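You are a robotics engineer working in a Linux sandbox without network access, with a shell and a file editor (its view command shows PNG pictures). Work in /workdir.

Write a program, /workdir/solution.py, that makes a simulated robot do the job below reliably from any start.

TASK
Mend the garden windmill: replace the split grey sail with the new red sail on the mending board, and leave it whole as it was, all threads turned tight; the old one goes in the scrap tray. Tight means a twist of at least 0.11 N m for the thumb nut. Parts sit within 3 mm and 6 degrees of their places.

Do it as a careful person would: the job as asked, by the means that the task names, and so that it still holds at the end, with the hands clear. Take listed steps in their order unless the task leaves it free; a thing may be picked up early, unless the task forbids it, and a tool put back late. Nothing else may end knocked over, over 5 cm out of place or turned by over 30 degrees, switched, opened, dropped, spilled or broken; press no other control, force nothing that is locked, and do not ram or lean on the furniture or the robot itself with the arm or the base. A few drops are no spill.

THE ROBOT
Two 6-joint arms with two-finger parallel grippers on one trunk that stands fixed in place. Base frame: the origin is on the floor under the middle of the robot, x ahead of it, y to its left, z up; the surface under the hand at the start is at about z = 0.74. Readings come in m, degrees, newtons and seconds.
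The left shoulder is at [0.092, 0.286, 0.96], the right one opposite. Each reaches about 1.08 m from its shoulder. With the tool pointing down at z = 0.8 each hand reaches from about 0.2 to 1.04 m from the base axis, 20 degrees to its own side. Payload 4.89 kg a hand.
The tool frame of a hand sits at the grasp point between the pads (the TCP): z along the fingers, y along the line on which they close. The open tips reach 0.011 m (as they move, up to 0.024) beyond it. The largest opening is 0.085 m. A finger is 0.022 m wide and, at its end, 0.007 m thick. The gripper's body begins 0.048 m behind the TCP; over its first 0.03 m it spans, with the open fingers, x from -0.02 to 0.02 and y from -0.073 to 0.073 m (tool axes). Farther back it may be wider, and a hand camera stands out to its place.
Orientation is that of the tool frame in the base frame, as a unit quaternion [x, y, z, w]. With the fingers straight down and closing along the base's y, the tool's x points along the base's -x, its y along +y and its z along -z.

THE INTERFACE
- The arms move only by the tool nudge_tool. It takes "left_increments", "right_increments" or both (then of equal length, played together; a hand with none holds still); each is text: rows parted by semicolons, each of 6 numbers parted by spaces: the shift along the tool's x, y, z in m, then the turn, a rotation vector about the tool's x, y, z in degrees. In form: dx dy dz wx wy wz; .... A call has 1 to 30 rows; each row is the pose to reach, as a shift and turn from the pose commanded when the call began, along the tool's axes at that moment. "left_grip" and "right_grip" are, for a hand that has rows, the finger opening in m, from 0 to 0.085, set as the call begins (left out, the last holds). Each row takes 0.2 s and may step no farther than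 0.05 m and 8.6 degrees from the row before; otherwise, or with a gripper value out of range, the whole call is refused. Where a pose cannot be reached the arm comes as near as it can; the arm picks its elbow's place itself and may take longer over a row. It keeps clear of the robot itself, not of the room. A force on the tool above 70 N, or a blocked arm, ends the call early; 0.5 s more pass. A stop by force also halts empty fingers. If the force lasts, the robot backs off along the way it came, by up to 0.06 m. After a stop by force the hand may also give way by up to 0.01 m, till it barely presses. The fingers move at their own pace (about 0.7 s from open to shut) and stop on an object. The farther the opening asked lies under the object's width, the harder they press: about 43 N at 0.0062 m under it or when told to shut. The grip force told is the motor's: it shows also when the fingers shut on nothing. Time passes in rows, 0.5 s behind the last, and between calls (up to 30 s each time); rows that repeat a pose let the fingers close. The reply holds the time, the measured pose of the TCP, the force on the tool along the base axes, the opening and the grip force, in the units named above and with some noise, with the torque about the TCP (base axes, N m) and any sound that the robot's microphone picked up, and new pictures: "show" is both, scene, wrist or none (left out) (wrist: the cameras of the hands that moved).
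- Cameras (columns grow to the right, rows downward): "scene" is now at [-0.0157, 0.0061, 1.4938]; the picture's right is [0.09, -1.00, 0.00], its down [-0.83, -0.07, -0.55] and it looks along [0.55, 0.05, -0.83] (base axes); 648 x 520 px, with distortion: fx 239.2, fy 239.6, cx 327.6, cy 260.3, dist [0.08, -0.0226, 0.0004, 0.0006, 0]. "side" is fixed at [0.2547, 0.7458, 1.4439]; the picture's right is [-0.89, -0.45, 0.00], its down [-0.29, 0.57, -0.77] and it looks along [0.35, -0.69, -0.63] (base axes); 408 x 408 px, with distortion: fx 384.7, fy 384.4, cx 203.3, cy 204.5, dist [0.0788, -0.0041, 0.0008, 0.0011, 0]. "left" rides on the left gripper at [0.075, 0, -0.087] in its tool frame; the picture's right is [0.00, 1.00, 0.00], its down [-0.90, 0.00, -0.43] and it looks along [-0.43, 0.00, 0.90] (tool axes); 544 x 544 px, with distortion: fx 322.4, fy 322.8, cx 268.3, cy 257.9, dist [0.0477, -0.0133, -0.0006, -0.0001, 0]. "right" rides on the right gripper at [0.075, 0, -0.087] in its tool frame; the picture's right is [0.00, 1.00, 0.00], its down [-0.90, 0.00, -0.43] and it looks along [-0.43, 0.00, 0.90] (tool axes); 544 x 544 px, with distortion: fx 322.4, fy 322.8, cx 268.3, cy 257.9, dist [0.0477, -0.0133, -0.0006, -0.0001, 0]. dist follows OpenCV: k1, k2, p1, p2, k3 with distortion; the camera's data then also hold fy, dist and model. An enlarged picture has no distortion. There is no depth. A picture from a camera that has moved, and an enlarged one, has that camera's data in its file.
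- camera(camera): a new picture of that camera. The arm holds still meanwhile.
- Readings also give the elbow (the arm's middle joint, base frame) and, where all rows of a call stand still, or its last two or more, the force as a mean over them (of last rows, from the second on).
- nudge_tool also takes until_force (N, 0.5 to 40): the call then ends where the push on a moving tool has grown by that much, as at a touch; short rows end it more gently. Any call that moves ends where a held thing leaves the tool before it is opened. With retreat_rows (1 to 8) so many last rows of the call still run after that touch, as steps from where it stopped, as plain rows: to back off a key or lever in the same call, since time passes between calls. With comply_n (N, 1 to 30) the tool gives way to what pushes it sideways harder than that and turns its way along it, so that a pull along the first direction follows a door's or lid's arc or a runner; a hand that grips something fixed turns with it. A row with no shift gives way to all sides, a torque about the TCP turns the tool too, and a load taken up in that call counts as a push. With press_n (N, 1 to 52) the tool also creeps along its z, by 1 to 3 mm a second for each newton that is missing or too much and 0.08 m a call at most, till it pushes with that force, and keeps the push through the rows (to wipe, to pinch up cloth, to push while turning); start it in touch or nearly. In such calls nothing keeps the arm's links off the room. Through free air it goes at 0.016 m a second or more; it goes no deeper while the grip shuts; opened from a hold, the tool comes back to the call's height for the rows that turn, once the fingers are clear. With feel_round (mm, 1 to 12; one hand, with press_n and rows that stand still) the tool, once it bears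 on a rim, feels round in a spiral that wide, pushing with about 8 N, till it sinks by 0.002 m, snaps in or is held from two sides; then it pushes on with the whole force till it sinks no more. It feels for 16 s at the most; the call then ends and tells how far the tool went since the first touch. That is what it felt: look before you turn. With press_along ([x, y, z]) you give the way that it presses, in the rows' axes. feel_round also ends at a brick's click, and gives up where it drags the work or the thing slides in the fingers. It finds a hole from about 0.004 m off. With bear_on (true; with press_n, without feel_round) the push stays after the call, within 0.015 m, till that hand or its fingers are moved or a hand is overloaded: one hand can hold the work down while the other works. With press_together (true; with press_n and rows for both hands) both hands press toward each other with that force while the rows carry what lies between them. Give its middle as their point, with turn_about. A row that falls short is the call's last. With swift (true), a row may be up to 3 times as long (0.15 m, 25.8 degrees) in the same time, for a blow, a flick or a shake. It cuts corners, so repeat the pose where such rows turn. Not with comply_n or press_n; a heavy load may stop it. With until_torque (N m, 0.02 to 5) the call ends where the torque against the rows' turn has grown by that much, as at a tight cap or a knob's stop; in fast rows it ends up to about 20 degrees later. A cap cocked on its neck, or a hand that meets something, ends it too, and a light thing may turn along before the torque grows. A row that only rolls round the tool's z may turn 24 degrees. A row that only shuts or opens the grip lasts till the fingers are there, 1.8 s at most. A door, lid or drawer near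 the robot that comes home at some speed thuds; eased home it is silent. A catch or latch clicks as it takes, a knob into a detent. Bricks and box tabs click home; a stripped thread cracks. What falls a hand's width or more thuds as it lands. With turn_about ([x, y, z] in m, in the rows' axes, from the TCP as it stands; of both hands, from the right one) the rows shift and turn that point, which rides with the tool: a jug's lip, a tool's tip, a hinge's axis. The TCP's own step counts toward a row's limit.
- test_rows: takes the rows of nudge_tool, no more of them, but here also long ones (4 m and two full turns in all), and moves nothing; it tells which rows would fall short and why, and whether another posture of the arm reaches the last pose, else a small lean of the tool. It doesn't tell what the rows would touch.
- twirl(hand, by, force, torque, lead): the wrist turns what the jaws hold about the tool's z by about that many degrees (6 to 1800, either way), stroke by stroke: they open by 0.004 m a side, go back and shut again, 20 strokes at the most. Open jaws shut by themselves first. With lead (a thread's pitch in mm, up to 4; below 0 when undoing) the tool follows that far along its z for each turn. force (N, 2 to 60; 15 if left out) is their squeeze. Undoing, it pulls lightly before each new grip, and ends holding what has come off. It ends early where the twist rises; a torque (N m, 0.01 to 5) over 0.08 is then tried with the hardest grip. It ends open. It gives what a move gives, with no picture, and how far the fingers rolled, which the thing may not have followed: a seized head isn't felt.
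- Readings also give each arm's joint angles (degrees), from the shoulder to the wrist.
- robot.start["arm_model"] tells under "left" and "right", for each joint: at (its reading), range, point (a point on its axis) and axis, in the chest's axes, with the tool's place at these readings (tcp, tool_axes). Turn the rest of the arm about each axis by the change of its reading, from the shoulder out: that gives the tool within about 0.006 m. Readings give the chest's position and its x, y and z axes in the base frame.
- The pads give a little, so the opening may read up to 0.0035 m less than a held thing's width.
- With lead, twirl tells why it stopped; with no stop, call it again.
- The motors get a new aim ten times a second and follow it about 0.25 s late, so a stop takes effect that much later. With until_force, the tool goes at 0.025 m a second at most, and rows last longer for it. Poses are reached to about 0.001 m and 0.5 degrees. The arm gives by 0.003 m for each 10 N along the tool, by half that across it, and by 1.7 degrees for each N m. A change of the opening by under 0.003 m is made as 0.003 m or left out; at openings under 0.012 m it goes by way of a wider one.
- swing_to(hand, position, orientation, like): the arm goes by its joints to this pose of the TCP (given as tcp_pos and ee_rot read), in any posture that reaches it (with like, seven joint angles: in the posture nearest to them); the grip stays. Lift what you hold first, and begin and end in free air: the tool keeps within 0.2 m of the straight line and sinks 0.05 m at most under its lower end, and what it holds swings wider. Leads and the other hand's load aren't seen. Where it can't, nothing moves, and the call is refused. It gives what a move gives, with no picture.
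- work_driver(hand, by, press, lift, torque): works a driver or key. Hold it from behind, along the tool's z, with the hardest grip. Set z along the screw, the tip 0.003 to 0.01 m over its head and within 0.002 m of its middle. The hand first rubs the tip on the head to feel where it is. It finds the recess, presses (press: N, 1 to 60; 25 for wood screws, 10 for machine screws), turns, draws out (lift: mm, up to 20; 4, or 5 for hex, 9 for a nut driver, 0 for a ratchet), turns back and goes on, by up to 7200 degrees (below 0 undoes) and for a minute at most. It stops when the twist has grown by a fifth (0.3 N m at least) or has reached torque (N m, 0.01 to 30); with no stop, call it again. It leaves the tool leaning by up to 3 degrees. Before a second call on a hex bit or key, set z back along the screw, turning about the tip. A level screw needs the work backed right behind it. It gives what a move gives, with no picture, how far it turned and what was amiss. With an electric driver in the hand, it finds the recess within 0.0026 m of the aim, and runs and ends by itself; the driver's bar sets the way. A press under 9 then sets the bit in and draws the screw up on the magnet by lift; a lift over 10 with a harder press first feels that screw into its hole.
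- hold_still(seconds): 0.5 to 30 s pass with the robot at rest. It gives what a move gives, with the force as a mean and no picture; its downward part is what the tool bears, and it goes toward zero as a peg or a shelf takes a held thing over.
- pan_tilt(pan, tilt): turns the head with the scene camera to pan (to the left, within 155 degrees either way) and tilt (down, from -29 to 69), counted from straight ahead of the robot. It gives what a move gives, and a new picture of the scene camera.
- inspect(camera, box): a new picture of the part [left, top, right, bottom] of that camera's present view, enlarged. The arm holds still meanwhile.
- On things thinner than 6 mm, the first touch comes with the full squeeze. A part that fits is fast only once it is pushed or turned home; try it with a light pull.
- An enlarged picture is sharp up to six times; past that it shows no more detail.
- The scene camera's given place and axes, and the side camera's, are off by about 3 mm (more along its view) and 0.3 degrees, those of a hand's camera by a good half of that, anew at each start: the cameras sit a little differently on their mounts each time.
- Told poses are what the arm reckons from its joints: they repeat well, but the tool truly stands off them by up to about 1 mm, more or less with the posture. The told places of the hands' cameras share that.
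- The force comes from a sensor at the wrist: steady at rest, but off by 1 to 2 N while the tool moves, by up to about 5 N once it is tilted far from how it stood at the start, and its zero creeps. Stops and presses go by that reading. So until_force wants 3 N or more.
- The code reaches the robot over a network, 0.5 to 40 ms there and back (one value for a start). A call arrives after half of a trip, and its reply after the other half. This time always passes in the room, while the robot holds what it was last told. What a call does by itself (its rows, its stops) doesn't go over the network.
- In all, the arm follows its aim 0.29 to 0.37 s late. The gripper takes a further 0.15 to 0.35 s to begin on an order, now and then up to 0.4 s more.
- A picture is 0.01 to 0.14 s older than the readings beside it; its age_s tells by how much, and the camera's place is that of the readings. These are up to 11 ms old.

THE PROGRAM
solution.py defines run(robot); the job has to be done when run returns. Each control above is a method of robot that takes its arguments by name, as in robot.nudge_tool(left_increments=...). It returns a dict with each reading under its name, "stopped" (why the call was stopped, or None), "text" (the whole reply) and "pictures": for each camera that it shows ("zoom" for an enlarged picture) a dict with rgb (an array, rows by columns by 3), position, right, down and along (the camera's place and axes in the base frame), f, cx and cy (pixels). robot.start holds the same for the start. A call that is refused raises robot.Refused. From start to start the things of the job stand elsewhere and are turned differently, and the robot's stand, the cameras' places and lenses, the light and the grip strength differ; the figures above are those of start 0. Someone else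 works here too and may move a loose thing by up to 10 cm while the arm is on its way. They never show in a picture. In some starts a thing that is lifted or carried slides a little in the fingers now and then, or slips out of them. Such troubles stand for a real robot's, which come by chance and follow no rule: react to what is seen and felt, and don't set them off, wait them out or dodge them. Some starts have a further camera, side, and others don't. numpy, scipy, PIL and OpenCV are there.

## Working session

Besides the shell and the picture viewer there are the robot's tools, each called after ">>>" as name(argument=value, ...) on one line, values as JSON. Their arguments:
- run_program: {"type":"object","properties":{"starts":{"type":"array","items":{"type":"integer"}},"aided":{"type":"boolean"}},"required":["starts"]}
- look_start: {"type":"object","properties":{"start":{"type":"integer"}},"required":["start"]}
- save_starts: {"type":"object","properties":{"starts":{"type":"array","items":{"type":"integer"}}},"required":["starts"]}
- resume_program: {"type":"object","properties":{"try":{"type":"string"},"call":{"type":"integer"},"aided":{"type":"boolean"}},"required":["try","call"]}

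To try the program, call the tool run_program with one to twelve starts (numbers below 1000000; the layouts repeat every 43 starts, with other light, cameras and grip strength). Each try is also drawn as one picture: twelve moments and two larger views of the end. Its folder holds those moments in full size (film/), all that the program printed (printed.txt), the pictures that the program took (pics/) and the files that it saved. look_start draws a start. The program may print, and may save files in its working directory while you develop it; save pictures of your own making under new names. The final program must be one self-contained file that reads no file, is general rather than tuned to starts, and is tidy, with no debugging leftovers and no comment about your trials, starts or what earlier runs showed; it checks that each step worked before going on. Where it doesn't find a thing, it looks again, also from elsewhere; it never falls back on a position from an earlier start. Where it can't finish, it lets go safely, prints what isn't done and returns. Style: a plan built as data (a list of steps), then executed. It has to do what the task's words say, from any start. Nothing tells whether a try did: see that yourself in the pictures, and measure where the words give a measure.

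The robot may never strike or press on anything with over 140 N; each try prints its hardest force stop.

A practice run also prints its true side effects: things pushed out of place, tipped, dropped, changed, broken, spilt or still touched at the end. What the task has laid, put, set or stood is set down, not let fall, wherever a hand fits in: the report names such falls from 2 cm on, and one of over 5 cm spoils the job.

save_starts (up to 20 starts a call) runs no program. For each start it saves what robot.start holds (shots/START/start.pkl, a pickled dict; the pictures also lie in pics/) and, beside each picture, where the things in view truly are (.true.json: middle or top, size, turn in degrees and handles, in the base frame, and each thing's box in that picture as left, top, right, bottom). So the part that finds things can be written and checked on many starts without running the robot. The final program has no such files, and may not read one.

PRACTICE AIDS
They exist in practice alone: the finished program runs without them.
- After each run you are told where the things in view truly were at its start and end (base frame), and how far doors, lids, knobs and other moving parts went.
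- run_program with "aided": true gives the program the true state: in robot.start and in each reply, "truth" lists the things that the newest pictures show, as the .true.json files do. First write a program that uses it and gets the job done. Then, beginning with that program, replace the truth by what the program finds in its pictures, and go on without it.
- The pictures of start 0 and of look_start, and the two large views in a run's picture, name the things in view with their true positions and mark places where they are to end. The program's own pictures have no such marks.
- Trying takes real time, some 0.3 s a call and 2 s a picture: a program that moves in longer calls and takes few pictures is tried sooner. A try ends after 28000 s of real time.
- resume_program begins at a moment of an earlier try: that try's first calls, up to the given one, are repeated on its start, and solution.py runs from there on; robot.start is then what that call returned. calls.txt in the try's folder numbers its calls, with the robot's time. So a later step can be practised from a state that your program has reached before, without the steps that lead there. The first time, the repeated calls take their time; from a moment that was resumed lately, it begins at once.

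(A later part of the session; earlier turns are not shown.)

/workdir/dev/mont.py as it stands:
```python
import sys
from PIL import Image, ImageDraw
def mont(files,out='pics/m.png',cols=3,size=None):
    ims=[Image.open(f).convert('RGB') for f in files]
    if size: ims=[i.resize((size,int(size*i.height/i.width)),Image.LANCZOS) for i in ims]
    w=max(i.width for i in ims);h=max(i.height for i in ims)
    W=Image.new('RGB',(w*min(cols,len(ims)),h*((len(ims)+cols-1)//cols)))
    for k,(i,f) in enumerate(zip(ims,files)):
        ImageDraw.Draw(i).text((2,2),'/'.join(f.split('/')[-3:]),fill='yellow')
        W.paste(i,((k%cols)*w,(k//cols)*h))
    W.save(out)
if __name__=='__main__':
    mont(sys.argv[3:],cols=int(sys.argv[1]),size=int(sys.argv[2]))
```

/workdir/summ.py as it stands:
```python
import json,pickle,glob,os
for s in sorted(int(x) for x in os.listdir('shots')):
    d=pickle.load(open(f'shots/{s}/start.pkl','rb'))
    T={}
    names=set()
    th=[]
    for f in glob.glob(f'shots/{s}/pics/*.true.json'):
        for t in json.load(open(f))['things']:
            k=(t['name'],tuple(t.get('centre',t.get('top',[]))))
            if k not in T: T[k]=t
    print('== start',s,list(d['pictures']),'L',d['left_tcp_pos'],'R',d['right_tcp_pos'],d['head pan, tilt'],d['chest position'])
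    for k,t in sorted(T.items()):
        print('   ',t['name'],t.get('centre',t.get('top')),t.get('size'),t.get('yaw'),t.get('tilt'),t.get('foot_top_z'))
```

>>> run_program(starts=[47,50,64,79,84,80,76,81,69,49], aided=true)

```text
start 47: the program ran to its end; ended at 597 s after 280 calls; force stops 0; side effects: none; picture: runs/017_start47/film.png
truly, at the start (base frame, m): windmill hub middle [0.56, 0.17, 0.8], turned -45.0 degrees; white sail middle [0.61, 0.119, 0.81], turned -45.0 degrees; red sail middle [0.61, 0.22, 0.81], turned 45.0 degrees; white sail middle [0.51, 0.22, 0.81], turned 135.0 degrees; red sail middle [0.438, -0.117, 0.76], turned 124.0 degrees; yellow face disc middle [0.56, 0.17, 0.831], turned -90.0 degrees; green spacer bead middle [0.56, 0.17, 0.844], turned -90.0 degrees; thumb nut middle [0.56, 0.17, 0.86], turned -90.0 degrees; split grey sail middle [0.51, 0.119, 0.81], turned -135.0 degrees; scrap tray inside top [0.625, 0.01, 0.756], turned 102.0 degrees; scrap tray middle [0.625, 0.01, 0.766], turned 102.0 degrees; windmill stake middle [0.56, 0.315, 0.806], turned -90.0 degrees; purple t-shirt middle [0.515, -0.376, 0.766], its own corners (two of the hem, then the upper outer ends) [[0.427, -0.329, 0.742], [0.543, -0.447, 0.742], [0.562, -0.425, 0.756], [0.493, -0.302, 0.741]], the middle of its top edge [0.622, -0.441, 0.748], 20% lying open; mending board middle [0.57, 0.17, 0.758], turned -90.0 degrees; windmill leaflet middle [0.909, 0.248, 0.873], turned -103.0 degrees
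truly, at the end (base frame, m): windmill hub middle [0.561, 0.17, 0.8], turned -45.0 degrees; white sail middle [0.611, 0.12, 0.811], turned -45.0 degrees; red sail middle [0.611, 0.22, 0.81], turned 45.0 degrees; white sail middle [0.511, 0.221, 0.81], turned 135.0 degrees; red sail middle [0.51, 0.12, 0.81], turned -135.0 degrees; yellow face disc middle [0.561, 0.17, 0.831], turned -137.0 degrees; green spacer bead middle [0.561, 0.17, 0.844], turned -135.0 degrees; thumb nut middle [0.561, 0.17, 0.86], turned -174.0 degrees; split grey sail middle [0.607, 0.005, 0.765], turned -79.0 degrees; scrap tray inside top [0.625, 0.01, 0.756], turned 102.0 degrees; purple t-shirt middle [0.515, -0.376, 0.766], its own corners (two of the hem, then the upper outer ends) [[0.427, -0.329, 0.742], [0.543, -0.447, 0.742], [0.562, -0.425, 0.756], [0.493, -0.302, 0.741]], the middle of its top edge [0.622, -0.441, 0.748], 20% lying open; yellow duster middle [0.503, -0.665, 0.757], its own corners [[0.52, -0.667, 0.741], [0.481, -0.768, 0.747], [0.524, -0.717, 0.782], [0.543, -0.559, 0.741]], 29% lying open; windmill stake middle [0.561, 0.315, 0.806], turned -90.0 degrees
The windmill is mended.

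start 50: the program ran to its end; ended at 640 s after 289 calls; force stops 0; side effects: mill bead is still touched; picture: runs/017_start50/film.png
truly, at the start (base frame, m): windmill hub middle [0.56, -0.03, 0.8], turned -45.0 degrees; white sail middle [0.61, -0.081, 0.81], turned -45.0 degrees; red sail middle [0.61, 0.02, 0.81], turned 45.0 degrees; white sail middle [0.51, 0.02, 0.81], turned 135.0 degrees; red sail middle [0.425, -0.303, 0.761], turned 129.0 degrees; yellow face disc middle [0.56, -0.03, 0.831], turned -90.0 degrees; green spacer bead middle [0.56, -0.03, 0.844], turned -90.0 degrees; thumb nut middle [0.56, -0.03, 0.86], turned -90.0 degrees; split grey sail middle [0.51, -0.081, 0.81], turned -135.0 degrees; scrap tray inside top [0.641, -0.195, 0.756], turned -69.0 degrees; scrap tray middle [0.641, -0.195, 0.766], turned -69.0 degrees; windmill stake middle [0.56, 0.115, 0.806], turned -90.0 degrees; mending board middle [0.57, -0.03, 0.758], turned -90.0 degrees; windmill leaflet middle [0.87, 0.04, 0.873], turned -83.0 degrees; purple t-shirt middle [0.515, -0.576, 0.766], its own corners (two of the hem, then the upper outer ends) [[0.427, -0.529, 0.742], [0.543, -0.647, 0.742], [0.562, -0.625, 0.756], [0.493, -0.502, 0.741]], the middle of its top edge [0.622, -0.641, 0.748], 20% lying open; folded purple t-shirt middle [0.811, -0.583, 0.771], turned -89.0 degrees
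truly, at the end (base frame, m): windmill hub middle [0.56, -0.031, 0.8], turned -45.0 degrees; white sail middle [0.611, -0.082, 0.811], turned -45.0 degrees; red sail middle [0.611, 0.019, 0.811], turned 45.0 degrees; white sail middle [0.51, 0.019, 0.811], turned 135.0 degrees; red sail middle [0.509, -0.081, 0.811], turned -135.0 degrees; yellow face disc middle [0.56, -0.031, 0.831], turned -135.0 degrees; green spacer bead middle [0.562, -0.032, 0.877], turned -109.0 degrees; thumb nut middle [0.65, 0.142, 0.76], turned 46.0 degrees; split grey sail middle [0.627, -0.202, 0.766], turned -75.0 degrees; scrap tray inside top [0.641, -0.195, 0.756], turned -69.0 degrees; mending board middle [0.57, -0.03, 0.758], turned -90.0 degrees; windmill stake middle [0.561, 0.114, 0.806], turned -90.0 degrees; scrap tray middle [0.641, -0.195, 0.766], turned -69.0 degrees; windmill leaflet middle [0.87, 0.04, 0.873], turned -83.0 degrees; purple t-shirt middle [0.515, -0.576, 0.766], its own corners (two of the hem, then the upper outer ends) [[0.427, -0.529, 0.742], [0.543, -0.647, 0.742], [0.562, -0.625, 0.756], [0.493, -0.502, 0.741]], the middle of its top edge [0.622, -0.641, 0.748], 20% lying open
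put the green bead back: the green bead does not go down into its place
put the green bead back: there is no room for the green bead on the board
put the green bead back: there is no room for the green bead on the board
put the green bead back: there is no room for the green bead on the board
put the green bead back: there is no room for the green bead on the board
let go: there is no room for the green bead on the board
let go: there is no room for the green bead on the board
let go: there is no room for the green bead on the board
let go: there is no room for the green bead on the board
let go: there is no room for the green bead on the board
Not done: put the green bead back; start the thumb nut on its thread; turn the thumb nut tight; see that the windmill is whole; see that the split sail lies in the tray; clear the hands

start 64: the program ran to its end; ended at 633 s after 303 calls; force stops 0; side effects: none; picture: runs/017_start64/film.png
truly, at the start (base frame, m): windmill hub middle [0.56, 0.02, 0.8], turned -45.0 degrees; white sail middle [0.61, -0.031, 0.81], turned -45.0 degrees; red sail middle [0.61, 0.07, 0.81], turned 45.0 degrees; white sail middle [0.51, 0.07, 0.81], turned 135.0 degrees; red sail middle [0.472, -0.235, 0.762], turned -3.0 degrees; yellow face disc middle [0.56, 0.02, 0.831], turned -90.0 degrees; green spacer bead middle [0.56, 0.02, 0.844], turned -90.0 degrees; thumb nut middle [0.56, 0.02, 0.86], turned -90.0 degrees; split grey sail middle [0.51, -0.031, 0.81], turned -135.0 degrees; scrap tray inside top [0.653, -0.125, 0.756], turned -68.0 degrees; windmill stake middle [0.56, 0.165, 0.806], turned -90.0 degrees; scrap tray middle [0.653, -0.125, 0.766], turned -68.0 degrees; purple t-shirt middle [0.515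, -0.526, 0.766], its own corners (two of the hem, then the upper outer ends) [[0.427, -0.479, 0.742], [0.543, -0.597, 0.742], [0.562, -0.575, 0.756], [0.493, -0.452, 0.741]], the middle of its top edge [0.622, -0.591, 0.748], 20% lying open; folded purple t-shirt middle [0.811, -0.533, 0.771], turned -89.0 degrees; mending board middle [0.57, 0.02, 0.758], turned -90.0 degrees; folded purple t-shirt middle [0.809, -0.541, 0.75], turned -91.0 degrees
truly, at the end (base frame, m): windmill hub middle [0.559, 0.022, 0.8], turned -39.0 degrees; white sail middle [0.615, -0.023, 0.811], turned -39.0 degrees; red sail middle [0.604, 0.078, 0.81], turned 51.0 degrees; white sail middle [0.504, 0.066, 0.81], turned 141.0 degrees; red sail middle [0.515, -0.034, 0.81], turned -129.0 degrees; yellow face disc middle [0.559, 0.022, 0.831], turned -120.0 degrees; green spacer bead middle [0.559, 0.022, 0.844], turned -120.0 degrees; thumb nut middle [0.559, 0.022, 0.86], turned 150.0 degrees; split grey sail middle [0.637, -0.144, 0.765], turned 111.0 degrees; scrap tray inside top [0.653, -0.125, 0.756], turned -68.0 degrees; purple t-shirt middle [0.515, -0.526, 0.766], its own corners (two of the hem, then the upper outer ends) [[0.427, -0.479, 0.742], [0.543, -0.597, 0.742], [0.562, -0.575, 0.756], [0.493, -0.452, 0.741]], the middle of its top edge [0.622, -0.591, 0.748], 20% lying open
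set the green bead aside: the green bead has left the fingers
The windmill is mended.

start 79: the program ran to its end; ended at 605 s after 300 calls; force stops 0; side effects: none; picture: runs/017_start79/film.png
truly, at the start (base frame, m): windmill hub middle [0.61, -0.03, 0.8], turned -45.0 degrees; white sail middle [0.66, -0.081, 0.81], turned -45.0 degrees; red sail middle [0.66, 0.02, 0.81], turned 45.0 degrees; white sail middle [0.56, 0.02, 0.81], turned 135.0 degrees; red sail middle [0.508, -0.28, 0.76], turned -172.0 degrees; yellow face disc middle [0.61, -0.03, 0.831], turned -90.0 degrees; green spacer bead middle [0.61, -0.03, 0.844], turned -90.0 degrees; thumb nut middle [0.61, -0.03, 0.86], turned -90.0 degrees; split grey sail middle [0.56, -0.081, 0.81], turned -135.0 degrees; scrap tray inside top [0.7, -0.275, 0.756], turned -90.0 degrees; scrap tray middle [0.7, -0.275, 0.766], turned -90.0 degrees; windmill stake middle [0.61, 0.115, 0.806], turned -90.0 degrees; purple t-shirt middle [0.565, -0.576, 0.766], its own corners (two of the hem, then the upper outer ends) [[0.477, -0.529, 0.742], [0.593, -0.647, 0.742], [0.612, -0.625, 0.756], [0.543, -0.502, 0.741]], the middle of its top edge [0.672, -0.641, 0.748], 20% lying open; mending board middle [0.62, -0.03, 0.758], turned -90.0 degrees; windmill leaflet middle [0.932, -0.056, 0.873], turned -95.0 degrees; folded purple t-shirt middle [0.861, -0.583, 0.771], turned -89.0 degrees
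truly, at the end (base frame, m): windmill hub middle [0.61, -0.029, 0.8], turned -46.0 degrees; white sail middle [0.659, -0.08, 0.811], turned -46.0 degrees; red sail middle [0.661, 0.021, 0.81], turned 44.0 degrees; white sail middle [0.56, 0.022, 0.81], turned 134.0 degrees; red sail middle [0.558, -0.079, 0.81], turned -136.0 degrees; yellow face disc middle [0.61, -0.029, 0.831], turned -152.0 degrees; green spacer bead middle [0.61, -0.029, 0.844], turned -134.0 degrees; thumb nut middle [0.61, -0.029, 0.86], turned -176.0 degrees; split grey sail middle [0.704, -0.276, 0.766], turned -94.0 degrees; scrap tray inside top [0.7, -0.275, 0.756], turned -90.0 degrees; purple t-shirt middle [0.565, -0.576, 0.766], its own corners (two of the hem, then the upper outer ends) [[0.477, -0.529, 0.742], [0.593, -0.647, 0.742], [0.612, -0.625, 0.756], [0.543, -0.502, 0.741]], the middle of its top edge [0.672, -0.641, 0.748], 20% lying open; scrap tray middle [0.7, -0.275, 0.766], turned -90.0 degrees
put the yellow disc back: the left fingers met something
put the yellow disc back: the yellow disc is no longer where it was
The windmill is mended.

start 84: the program ran to its end; ended at 725 s after 338 calls; force stops 0; side effects: none; picture: runs/017_start84/film.png
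truly, at the start (base frame, m): windmill hub middle [0.56, 0.12, 0.8], turned -45.0 degrees; white sail middle [0.61, 0.069, 0.81], turned -45.0 degrees; red sail middle [0.61, 0.17, 0.81], turned 45.0 degrees; white sail middle [0.51, 0.17, 0.81], turned 135.0 degrees; red sail middle [0.487, -0.152, 0.762], turned -30.0 degrees; yellow face disc middle [0.56, 0.12, 0.831], turned -90.0 degrees; green spacer bead middle [0.56, 0.12, 0.844], turned -90.0 degrees; thumb nut middle [0.56, 0.12, 0.86], turned -90.0 degrees; split grey sail middle [0.51, 0.069, 0.81], turned -135.0 degrees; scrap tray inside top [0.65, -0.125, 0.756], turned -90.0 degrees; scrap tray middle [0.65, -0.125, 0.766], turned -90.0 degrees; mending board middle [0.57, 0.12, 0.758], turned -90.0 degrees; windmill stake middle [0.56, 0.265, 0.806], turned -90.0 degrees; purple t-shirt middle [0.515, -0.426, 0.766], its own corners (two of the hem, then the upper outer ends) [[0.427, -0.379, 0.742], [0.543, -0.497, 0.742], [0.562, -0.475, 0.756], [0.493, -0.352, 0.741]], the middle of its top edge [0.622, -0.491, 0.748], 20% lying open
truly, at the end (base frame, m): windmill hub middle [0.561, 0.121, 0.8], turned -46.0 degrees; white sail middle [0.61, 0.07, 0.81], turned -46.0 degrees; red sail middle [0.612, 0.17, 0.81], turned 44.0 degrees; white sail middle [0.511, 0.171, 0.81], turned 134.0 degrees; red sail middle [0.51, 0.071, 0.81], turned -136.0 degrees; yellow face disc middle [0.561, 0.121, 0.831], turned -139.0 degrees; green spacer bead middle [0.561, 0.121, 0.844], turned -129.0 degrees; thumb nut middle [0.56, 0.121, 0.86], turned -173.0 degrees; split grey sail middle [0.653, -0.124, 0.766], turned -94.0 degrees; scrap tray inside top [0.65, -0.125, 0.756], turned -90.0 degrees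; purple t-shirt middle [0.515, -0.426, 0.766], its own corners (two of the hem, then the upper outer ends) [[0.427, -0.379, 0.742], [0.543, -0.497, 0.742], [0.562, -0.475, 0.756], [0.493, -0.352, 0.741]], the middle of its top edge [0.622, -0.491, 0.748], 20% lying open; yellow duster middle [0.503, -0.715, 0.757], its own corners [[0.52, -0.717, 0.741], [0.481, -0.818, 0.747], [0.524, -0.767, 0.782], [0.543, -0.609, 0.741]], 29% lying open; windmill stake middle [0.561, 0.266, 0.806], turned -90.0 degrees
fit the new sail: the right fingers shut to 40 mm instead of 49
fit the new sail: the right fingers shut to 43 mm instead of 49
start the thumb nut on its thread: there is no room for the thumb nut on the windmill
The windmill is mended.

start 80: the program ran to its end; ended at 699 s after 327 calls; force stops 0; side effects: none; picture: runs/017_start80/film.png
truly, at the start (base frame, m): windmill hub middle [0.71, 0.07, 0.8], turned -45.0 degrees; white sail middle [0.76, 0.019, 0.81], turned -45.0 degrees; red sail middle [0.76, 0.12, 0.81], turned 45.0 degrees; white sail middle [0.66, 0.12, 0.81], turned 135.0 degrees; red sail middle [0.561, -0.13, 0.763], turned 107.0 degrees; yellow face disc middle [0.71, 0.07, 0.831], turned -90.0 degrees; green spacer bead middle [0.71, 0.07, 0.844], turned -90.0 degrees; thumb nut middle [0.71, 0.07, 0.86], turned -90.0 degrees; split grey sail middle [0.66, 0.019, 0.81], turned -135.0 degrees; scrap tray inside top [0.786, -0.066, 0.756], turned -163.0 degrees; purple t-shirt middle [0.665, -0.476, 0.766], its own corners (two of the hem, then the upper outer ends) [[0.577, -0.429, 0.742], [0.693, -0.547, 0.742], [0.712, -0.525, 0.756], [0.643, -0.402, 0.741]], the middle of its top edge [0.772, -0.541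, 0.748], 20% lying open; windmill stake middle [0.71, 0.215, 0.806], turned -90.0 degrees; scrap tray middle [0.786, -0.066, 0.766], turned -163.0 degrees; mending board middle [0.72, 0.07, 0.758], turned -90.0 degrees
truly, at the end (base frame, m): windmill hub middle [0.711, 0.07, 0.8], turned -46.0 degrees; white sail middle [0.761, 0.019, 0.811], turned -46.0 degrees; red sail middle [0.762, 0.12, 0.81], turned 44.0 degrees; white sail middle [0.661, 0.121, 0.81], turned 134.0 degrees; red sail middle [0.66, 0.02, 0.81], turned -136.0 degrees; yellow face disc middle [0.71, 0.069, 0.831], turned -135.0 degrees; green spacer bead middle [0.711, 0.07, 0.844], turned -136.0 degrees; thumb nut middle [0.711, 0.07, 0.86], turned -172.0 degrees; split grey sail middle [0.785, -0.067, 0.765], turned 17.0 degrees; scrap tray inside top [0.786, -0.066, 0.756], turned -163.0 degrees; purple t-shirt middle [0.665, -0.476, 0.766], its own corners (two of the hem, then the upper outer ends) [[0.577, -0.429, 0.742], [0.693, -0.547, 0.742], [0.712, -0.525, 0.756], [0.643, -0.402, 0.741]], the middle of its top edge [0.772, -0.541, 0.748], 20% lying open
put the split sail in the scrap tray: the right arm cannot reach where it should go
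The windmill is mended.

start 76: the program ran to its end; ended at 628 s after 293 calls; force stops 0; side effects: none; picture: runs/017_start76/film.png
truly, at the start (base frame, m): windmill hub middle [0.66, 0.07, 0.8], turned -45.0 degrees; white sail middle [0.71, 0.019, 0.81], turned -45.0 degrees; red sail middle [0.71, 0.12, 0.81], turned 45.0 degrees; white sail middle [0.61, 0.12, 0.81], turned 135.0 degrees; red sail middle [0.495, -0.169, 0.755], turned -76.0 degrees; yellow face disc middle [0.66, 0.07, 0.831], turned -90.0 degrees; green spacer bead middle [0.66, 0.07, 0.844], turned -90.0 degrees; thumb nut middle [0.66, 0.07, 0.86], turned -90.0 degrees; split grey sail middle [0.61, 0.019, 0.81], turned -135.0 degrees; scrap tray inside top [0.679, -0.177, 0.756], turned -67.0 degrees; windmill stake middle [0.66, 0.215, 0.806], turned -90.0 degrees; scrap tray middle [0.679, -0.177, 0.766], turned -67.0 degrees; mending board middle [0.67, 0.07, 0.758], turned -90.0 degrees; purple t-shirt middle [0.615, -0.476, 0.766], its own corners (two of the hem, then the upper outer ends) [[0.527, -0.429, 0.742], [0.643, -0.547, 0.742], [0.662, -0.525, 0.756], [0.593, -0.402, 0.741]], the middle of its top edge [0.722, -0.541, 0.748], 20% lying open
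truly, at the end (base frame, m): windmill hub middle [0.661, 0.07, 0.8], turned -47.0 degrees; white sail middle [0.709, 0.018, 0.81], turned -47.0 degrees; red sail middle [0.713, 0.119, 0.81], turned 43.0 degrees; white sail middle [0.612, 0.122, 0.81], turned 133.0 degrees; red sail middle [0.608, 0.022, 0.81], turned -137.0 degrees; yellow face disc middle [0.66, 0.071, 0.831], turned -137.0 degrees; green spacer bead middle [0.66, 0.07, 0.844], turned -122.0 degrees; thumb nut middle [0.66, 0.07, 0.86], turned -173.0 degrees; split grey sail middle [0.683, -0.176, 0.766], turned -74.0 degrees; scrap tray inside top [0.679, -0.177, 0.756], turned -67.0 degrees; purple t-shirt middle [0.615, -0.476, 0.766], its own corners (two of the hem, then the upper outer ends) [[0.527, -0.429, 0.742], [0.643, -0.547, 0.742], [0.662, -0.525, 0.756], [0.593, -0.402, 0.741]], the middle of its top edge [0.722, -0.541, 0.748], 20% lying open
set the green bead aside: there is no room for the green bead on the board
set the green bead aside: there is no room for the green bead on the board
set the green bead aside: there is no room for the green bead on the board
set the green bead aside: there is no room for the green bead on the board
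The windmill is mended.

start 81: the program ran to its end; ended at 578 s after 283 calls; force stops 0; side effects: none; picture: runs/017_start81/film.png
truly, at the start (base frame, m): windmill hub middle [0.56, 0.07, 0.8], turned -45.0 degrees; white sail middle [0.61, 0.019, 0.81], turned -45.0 degrees; red sail middle [0.61, 0.12, 0.81], turned 45.0 degrees; white sail middle [0.51, 0.12, 0.81], turned 135.0 degrees; red sail middle [0.451, -0.159, 0.776], turned -55.0 degrees; yellow face disc middle [0.56, 0.07, 0.831], turned -90.0 degrees; green spacer bead middle [0.56, 0.07, 0.844], turned -90.0 degrees; thumb nut middle [0.56, 0.07, 0.86], turned -90.0 degrees; split grey sail middle [0.51, 0.019, 0.81], turned -135.0 degrees; scrap tray inside top [0.65, -0.175, 0.756], turned -90.0 degrees; windmill stake middle [0.56, 0.215, 0.806], turned -90.0 degrees; scrap tray middle [0.65, -0.175, 0.766], turned -90.0 degrees; mending board middle [0.57, 0.07, 0.758], turned -90.0 degrees; windmill leaflet middle [0.873, 0.197, 0.873], turned -97.0 degrees; purple t-shirt middle [0.515, -0.476, 0.766], its own corners (two of the hem, then the upper outer ends) [[0.427, -0.429, 0.742], [0.543, -0.547, 0.742], [0.562, -0.525, 0.756], [0.493, -0.402, 0.741]], the middle of its top edge [0.622, -0.541, 0.748], 20% lying open; folded purple t-shirt middle [0.811, -0.483, 0.771], turned -89.0 degrees
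truly, at the end (base frame, m): windmill hub middle [0.56, 0.069, 0.8], turned -45.0 degrees; white sail middle [0.611, 0.019, 0.811], turned -45.0 degrees; red sail middle [0.61, 0.12, 0.81], turned 45.0 degrees; white sail middle [0.509, 0.119, 0.81], turned 135.0 degrees; red sail middle [0.51, 0.018, 0.81], turned -135.0 degrees; yellow face disc middle [0.56, 0.069, 0.831], turned -134.0 degrees; green spacer bead middle [0.56, 0.069, 0.844], turned -135.0 degrees; thumb nut middle [0.56, 0.069, 0.86], turned -173.0 degrees; split grey sail middle [0.651, -0.177, 0.765], turned -91.0 degrees; scrap tray inside top [0.65, -0.175, 0.756], turned -90.0 degrees; purple t-shirt middle [0.515, -0.476, 0.766], its own corners (two of the hem, then the upper outer ends) [[0.427, -0.429, 0.742], [0.543, -0.547, 0.742], [0.562, -0.525, 0.756], [0.493, -0.402, 0.741]], the middle of its top edge [0.622, -0.541, 0.748], 20% lying open; yellow duster middle [0.503, -0.765, 0.757], its own corners [[0.52, -0.767, 0.741], [0.481, -0.868, 0.747], [0.524, -0.817, 0.782], [0.543, -0.659, 0.741]], 29% lying open
The windmill is mended.

start 69: the program ran to its end; ended at 600 s after 280 calls; force stops 0; side effects: none; picture: runs/017_start69/film.png
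truly, at the start (base frame, m): windmill hub middle [0.56, 0.07, 0.8], turned -45.0 degrees; white sail middle [0.61, 0.019, 0.81], turned -45.0 degrees; red sail middle [0.61, 0.12, 0.81], turned 45.0 degrees; white sail middle [0.51, 0.12, 0.81], turned 135.0 degrees; red sail middle [0.487, -0.187, 0.767], turned 58.0 degrees; yellow face disc middle [0.56, 0.07, 0.831], turned -90.0 degrees; green spacer bead middle [0.56, 0.07, 0.844], turned -90.0 degrees; thumb nut middle [0.56, 0.07, 0.86], turned -90.0 degrees; split grey sail middle [0.51, 0.019, 0.81], turned -135.0 degrees; scrap tray inside top [0.65, -0.175, 0.756], turned -90.0 degrees; scrap tray middle [0.65, -0.175, 0.766], turned -90.0 degrees; windmill stake middle [0.56, 0.215, 0.806], turned -90.0 degrees; purple t-shirt middle [0.515, -0.476, 0.766], its own corners (two of the hem, then the upper outer ends) [[0.427, -0.429, 0.742], [0.543, -0.547, 0.742], [0.562, -0.525, 0.756], [0.493, -0.402, 0.741]], the middle of its top edge [0.622, -0.541, 0.748], 20% lying open; mending board middle [0.57, 0.07, 0.758], turned -90.0 degrees; folded purple t-shirt middle [0.811, -0.483, 0.771], turned -89.0 degrees; folded purple t-shirt middle [0.809, -0.491, 0.75], turned -91.0 degrees
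truly, at the end (base frame, m): windmill hub middle [0.561, 0.069, 0.8], turned -45.0 degrees; white sail middle [0.612, 0.019, 0.811], turned -45.0 degrees; red sail middle [0.611, 0.12, 0.81], turned 45.0 degrees; white sail middle [0.51, 0.119, 0.81], turned 135.0 degrees; red sail middle [0.511, 0.018, 0.81], turned -135.0 degrees; yellow face disc middle [0.561, 0.07, 0.831], turned -136.0 degrees; green spacer bead middle [0.561, 0.069, 0.844], turned -144.0 degrees; thumb nut middle [0.561, 0.07, 0.86], turned 141.0 degrees; split grey sail middle [0.65, -0.176, 0.765], turned -90.0 degrees; scrap tray inside top [0.65, -0.175, 0.756], turned -90.0 degrees; purple t-shirt middle [0.515, -0.476, 0.766], its own corners (two of the hem, then the upper outer ends) [[0.427, -0.429, 0.742], [0.543, -0.547, 0.742], [0.562, -0.525, 0.756], [0.493, -0.402, 0.741]], the middle of its top edge [0.622, -0.541, 0.748], 20% lying open; yellow duster middle [0.503, -0.765, 0.757], its own corners [[0.52, -0.767, 0.741], [0.481, -0.868, 0.747], [0.524, -0.817, 0.782], [0.543, -0.659, 0.741]], 29% lying open
The windmill is mended.

start 49: the program ran to its end; ended at 646 s after 301 calls; force stops 0; side effects: none; picture: runs/017_start49/film.png
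truly, at the start (base frame, m): windmill hub middle [0.61, 0.17, 0.8], turned -45.0 degrees; white sail middle [0.66, 0.119, 0.81], turned -45.0 degrees; red sail middle [0.66, 0.22, 0.81], turned 45.0 degrees; white sail middle [0.56, 0.22, 0.81], turned 135.0 degrees; red sail middle [0.484, -0.065, 0.762], turned -39.0 degrees; yellow face disc middle [0.61, 0.17, 0.831], turned -90.0 degrees; green spacer bead middle [0.61, 0.17, 0.844], turned -90.0 degrees; thumb nut middle [0.61, 0.17, 0.86], turned -90.0 degrees; split grey sail middle [0.56, 0.119, 0.81], turned -135.0 degrees; scrap tray inside top [0.649, -0.01, 0.756], turned -72.0 degrees; windmill stake middle [0.61, 0.315, 0.806], turned -90.0 degrees; scrap tray middle [0.649, -0.01, 0.766], turned -72.0 degrees; mending board middle [0.62, 0.17, 0.758], turned -90.0 degrees; purple t-shirt middle [0.565, -0.376, 0.766], its own corners (two of the hem, then the upper outer ends) [[0.477, -0.329, 0.742], [0.593, -0.447, 0.742], [0.612, -0.425, 0.756], [0.543, -0.302, 0.741]], the middle of its top edge [0.672, -0.441, 0.748], 20% lying open; windmill leaflet middle [0.952, 0.271, 0.873], turned -79.0 degrees; folded purple t-shirt middle [0.861, -0.383, 0.771], turned -89.0 degrees
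truly, at the end (base frame, m): windmill hub middle [0.61, 0.172, 0.8], turned -47.0 degrees; white sail middle [0.659, 0.12, 0.811], turned -47.0 degrees; red sail middle [0.662, 0.221, 0.81], turned 43.0 degrees; white sail middle [0.561, 0.224, 0.81], turned 133.0 degrees; red sail middle [0.558, 0.123, 0.81], turned -137.0 degrees; yellow face disc middle [0.609, 0.172, 0.831], turned -138.0 degrees; green spacer bead middle [0.609, 0.172, 0.844], turned -118.0 degrees; thumb nut middle [0.609, 0.172, 0.86], turned -126.0 degrees; split grey sail middle [0.652, -0.01, 0.766], turned -76.0 degrees; scrap tray inside top [0.649, -0.01, 0.756], turned -72.0 degrees; purple t-shirt middle [0.565, -0.376, 0.766], its own corners (two of the hem, then the upper outer ends) [[0.477, -0.329, 0.742], [0.593, -0.447, 0.742], [0.612, -0.425, 0.756], [0.543, -0.302, 0.741]], the middle of its top edge [0.672, -0.441, 0.748], 20% lying open; yellow duster middle [0.553, -0.665, 0.757], its own corners [[0.57, -0.667, 0.741], [0.531, -0.768, 0.747], [0.574, -0.717, 0.782], [0.593, -0.559, 0.741]], 29% lying open; windmill stake middle [0.61, 0.317, 0.806], turned -90.0 degrees
put the green bead back: the left fingers shut to 16 mm instead of 22
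put the green bead back: the green bead is no longer where it was
The windmill is mended.
```

```bash
cd /workdir && python3 dev/summ.py 017 12 | cut -c1-900
```

```text
017_start47 ['END clock 596.8 real 708'] twist 0.2 LOW reach_nu@20=0.63 recheck@153=0.61 measure@274=0.58
   #157 sail touch; #195 spiral
017_start49 ['END clock 646.0 real 734'] twist 0.18 LOW recheck@193=0.00 measure@295=0.59
   #157 sail touch; #177 spiral; #187 [put the green bead bac] 'the left fingers shut to 16 mm instead of 22') ; #192 [put the green bead bac] 'the green bead is no longer where it was') ; #218 spiral
017_start50 ['END clock 640.2 real 897'] twist  LOW 
   #175 sail touch; #194 spiral; #209 err green bead see_held [-7.77  1.17 10.19]; #213 spiral; #214 moved green bead see_held [ -0.63   1.33 -11.77]; #218 spiral; #223 spiral; #228 spiral; #233 spiral; #238 spiral; #243 spiral; #248 spiral
017_start64 ['END clock 633.3 real 773'] twist 0.17 LOW reach_nu@20=0.63 measure@219=0.64
   #87 [set the green bead asi] 'the green bead has left the fingers') ; #106 moved green bead see_held [ 0.06 -0.02  3.35]; #176 sail touch; #196 spiral; #215 spiral
017_start69 ['END clock 600.4 real 708'] twist 0.18 LOW reach_nu@20=0.55 recheck@202=0.63 see_held@208=0.60 reach_nu@225=0.64 measure@274=0.60
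   #158 sail touch; #178 spiral
017_start76 ['END clock 628.2 real 784'] twist 0.16 LOW measure@287=0.59
   #85 err green bead see_held [-6.9  -5.45  9.54]; #85 [set the green bead asi] 'there is no room for the green bead on the board') ; #88 err green bead see_held [-5.76 -5.83  9.45]; #88 [set the green bead asi] 'there is no room for the green bead on the board') ; #91 err green bead see_held [-5.68 -5.84  9.55]; #91 [set the green bead asi] 'there is no room for the green bead on the board') ; #94 err green bead see_held [-5.69 -5.53  9.48]; #94 [set the green bead asi] 'there is no room for the green bead on the board') ; #97 moved green bead see_held [  2.32   2.81 -12.35]; #173 sail touch; #211 spiral
017_start79 ['END clock 605.2 real 710'] twist 0.18 LOW recheck@172=0.01 measure@294=0.62
   #157 sail touch; #166 [put the yellow disc ba] 'the left fingers met something') ; #171 [put the yellow disc ba] 'the yellow disc is no longer where it was') ; #197 spiral; #216 spiral
017_start80 ['END clock 699.4 real 769'] twist 0.15 LOW measure@317=0.60
   #130 err split grey sail see_held [ 4.39  1.72 13.69]; #130 [put the split sail in ] 'the right arm cannot reach where it should go') ; #133 err split grey sail see_held [ 0.19  0.6  23.64]; #135 err split grey sail see_held [-0.76  0.54 27.04]; #197 sail touch; #216 spiral; #235 spiral; #240 spiral
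017_start81 ['END clock 577.8 real 651'] twist 0.19 LOW measure@277=0.64
   #133 moved split grey sail see_held [-0.33 -2.07  3.86]; #161 sail touch; #181 spiral
017_start84 ['END clock 725.2 real 829'] twist 0.19 LOW reach_nu@20=0.58 recheck@158=0.55 recheck@169=0.55 recheck@177=0.54 recheck@225=0.53 see_held@231=0.58 see_held@234=0.59 see_held@236=0.61
   #152 [fit the new sail] 'the right fingers shut to 40 mm instead of 49') ; #157 moved new red sail recheck [-0.95 -5.31 -0.  ]; #162 [fit the new sail] 'the right fingers shut to 43 mm instead of 49') ; #168 err new red sail recheck [-2.36 -1.99  0.44]; #181 sail touch; #201 spiral; #230 err thumb nut see_held [ 11.23  -4.83 -12.08]; #230 [start the thumb nut on] 'there is no room for the thumb nut on the windmill') ; #233 err thumb nut see_held [ 10.68  -4.72 -11.47]; #235 err thumb nut see_held [14.29 -5.33 -8.51]; #257 err thumb nut see_held [-0.58  2.3  -2.73]
```

```bash
cd /workdir && awk '/STEP put the green bead back/{f=1} f{print} /TROUBLE/{if(f)exit}' runs/017_start50/log.txt | grep -v "recognise" | cut -c1-200 | head -44
```

```text
STEP put the green bead back call 198 clock 389.6 real 484
  #199 t394 nudge l r11 {'grip': 0.034} p [475.  148.6 824. ] f [ 0.2 -0.6 -0.2] mz 0.0 g 33.5 j6 10.5  
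     agree 0.99 [200] <- recheck
    SET green bead <- recheck [474.89 148.71 758.3 ] [-179.     0.1   -0.2] err [-0.11 -0.29 -0.7 ] d [ 0.12 -0.46  0.  ] 
  #201 t395 nudge l r3  p [474.5 148.5 799.9] f [ 0.  -1.  -0.1] mz 0.0 g 33.5 j6 11.0  
  #202 t397 nudge l r6 {'until_force': 6} p [475.2 148.7 778.4] f [-0.1 -0.4  0.3] mz 0.0 g 33.5 j6 11.2  
  #203 t398 nudge l r3 {'grip': 0.0155} p [475.2 148.7 778.4] f [-0.17 -0.59  0.09] mz -0.01 g 22.0 j6 11.2  
    SET green bead <- seize [475.2  148.66 758.16] [-178.8   -0.     0.1] err [ 0.2  -0.34 -0.84] d [ 0.3  -0.09 -0.13] inhand [ 0.    0.   27.24] [   0.    -0.  -172.5]
  #204 t400 nudge l r2  p [475.2 148.7 778.4] f [-0.19 -0.62  0.06] mz -0.01 g 22.0 j6 11.2  
  #205 t402 nudge l r9  p [474.6 148.6 818.2] f [-0.6 -0.5 -0.9] mz -0.03 g 22.0 j6 11.2  
     agree 0.78 [206] <- see_held
     agree 0.78 [206] <- see_held
     agree 0.77 [206] <- see_held
     agree 0.76 [206] <- see_held
     agree 0.77 [206] <- see_held
     agree 0.77 [206] <- see_held
     agree 0.76 [206] <- see_held
     agree 0.78 [206] <- see_held
     agree 0.76 [206] <- see_held
     agree 0.77 [206] <- see_held
     agree 0.62 [206] <- see_held
    SET green bead <- see_held [474.13 148.92 797.99] [-178.6    0.2   -0.5] err [-0.87 -0.08 -1.01] d [-0.43  0.43  0.03] inhand [ 0.48  0.38 27.21] [   0.3    0.9 -172.3]
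  #207 t405 nudge l r12  p [ 611.9 -106.9  907.6] f [-0.1 -0.3 -0.4] mz 0.01 g 22.0 j6 26.1  
     agree 0.92 [208] <- recheck
    SET windmill <- recheck [561.15 -30.72 798.6 ] [-135.    0.    0.] err [ 0.15 -0.72 -1.4 ] d [ 0.03 -0.62  0.  ] 
  #209 t408 nudge l r7  p [562.2 -30.6 897.9] f [ 0.  -0.5 -0.2] mz -0.01 g 22.0 j6 22.5  
     agree 0.73 [210] <- see_held
     agree 0.73 [210] <- see_held
     agree 0.73 [210] <- see_held
     agree 0.71 [210] <- see_held
     agree 0.73 [210] <- see_held
     agree 0.78 [210] <- see_held
     agree 0.73 [210] <- see_held
     agree 0.72 [210] <- see_held
     agree 0.71 [210] <- see_held
     agree 0.73 [210] <- see_held
     agree 0.79 [210] <- see_held
    SET green bead <- see_held [554.23 -29.83 889.19] [173.   33.8   5.3] err [-7.77  1.17 10.19] d [-3.55 -0.58 12.71] inhand [ 4.01 -0.78 14.54] [-52.6   6.9 170.9]
  #211 t411 nudge l r8  p [572.4 -31.  871.8] f [-1.6 -1.   0.4] mz -0.11 g 20.5 j6 24.0  
  #212 t413 nudge l r24 {'until_force': 4.0} p [572.1 -30.8 865.4] f [-1.7 -0.8 -0.9] mz -0.15 g 20.5 j6 24.0 STOP 7 (left hand): touch 
  #213 t430 nudge l r2 {'press_n': 5, 'feel_round': 3, 'press_along': [-0.5605, -0.0787, 0.8244]} p [572.1 -32.4 862.3] f [-1.41 -0.5   4.88] mz -0.15 g 20.5 j6 24.6  
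   TEXT left joints allow a turn about the tool's z of: [200.0, -150.0] | the left tool went since the first touch: [-0.0004, -0.0013, -0.0006]
  #214 t432 nudge l r6  p [572.3 -31.4 878.4] f [-1.3 -0.6 -0.6] mz -0.09 g 20.5 j6 23.4  
     agree 0.96 [215] <- see_held
```

```bash
cd /workdir && python3 dev/mont.py 3 500 runs/017_start50/fit_210_0.jpg runs/017_start76/fit_086_0.jpg runs/017_start84/fit_231_0.jpg runs/017_start80/fit_131_0.jpg runs/017_start80/fit_134_0.jpg runs/017_start84/fit_225_0.jpg; grep -A14 "#130 " runs/017_start80/log.txt | cut -c1-200; grep -A14 "#85 " runs/017_start76/log.txt | cut -c1-200 | tr '\n' ' ' | sed 's/  */ /g; s/\[86\] <- see_held//g'; grep -A14 "#230 " runs/017_start84/log.txt | cut -c1-200 | tr '\n' ' ' | sed 's/  */ /g; s/\[231\] <- see_held//g'
```

```text
  #130 t272 nudge r r9  p [764.9 -72.  838.9] f [-0.6  0.2 -0.2] mz 0.0 g 17.9 j6 -0.3  
     agree 0.80 [131] <- see_held
     agree 0.80 [131] <- see_held
     agree 0.76 [131] <- see_held
     agree 0.75 [131] <- see_held
     agree 0.72 [131] <- see_held
     agree 0.82 [131] <- see_held
    SET split grey sail <- see_held [785.39 -65.28 823.69] [ 16.9 -13.6  -0.4] err [ 4.39  1.72 13.69] d [ 1.21  1.64 -3.01] inhand [26.74  0.71 29.46] [  0.3 -20.7  -0.2]
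TROUBLE Trouble('the right arm cannot reach where it should go') 
  #132 t273 hold_ r r1 {'seconds': 0.5} p [764.9 -72.  838.8] f [-0.67  0.28 -0.26] mz 0.02 g 17.9 j6 -0.3  
  #133 t274 hold_ r r1 {'seconds': 0.5} p [764.9 -72.  838.8] f [-0.69  0.24 -0.26] mz 0.0 g 17.9 j6 -0.3  
STEP put the split sail in the scrap tray call 133 clock 274.1 real 307
     agree 0.66 [134] <- see_held
     agree 0.66 [134] <- see_held
     agree 0.78 [134] <- see_held
 #85 t192 nudge l r7 p [659. 70.5 902. ] f [-0.4 -0.2 -0.8] mz -0.02 g 21.8 j6 56.5 agree 0.73  agree 0.73  agree 0.72  agree 0.71  agree 0.72  agree 0.76  agree 0.71  agree 0.72  agree 0.78  agree 0.72  agree 0.81  SET green bead <- see_held [653.1 65.55 893.54] [-133.6 34.2 6.9] err [-6.9 -5.45 9.54] d [-2.48 -2.72 13.02] inhand [ 3.66 -0.61 14.22] [ 51.8 -6.2 -165.4] TROUBLE Trouble('there is no room for the green bead on the board') #87 t194 hold_ l r1 {'seconds': 0.5} p [659. 70.5 902. ] f [-0.33 -0.29 -0.77] mz -0.02 g 21.8 j6 56.5  #230 t480 nudge l r9 p [649.8 289.6 818.5] f [-0.5 -0.2 0.1] mz -0.02 g 29.5 j6 -21.0 agree 0.57  agree 0.57  agree 0.57  agree 0.58  agree 0.58  agree 0.38  agree 0.57  agree 0.57  agree 0.57  agree 0.57  agree 0.33  SET thumb nut <- see_held [661.23 285.17 788.92] [ 0.6 16. 5.3] err [ 11.23 -4.83 -12.08] d [ 8.98 -3.48 -10.37] inhand [-9.58 -0.06 37.87] [ 2.6 17. 20.3] TROUBLE Trouble('there is no room for the thumb nut on the windmill') #232 t481 hold_ l r1 {'seconds': 0.5} p [649.8 289.6 818.4] f [-0.3 -0.43 0.07] mz -0.02 g 29.5 j6 -21.0 
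```

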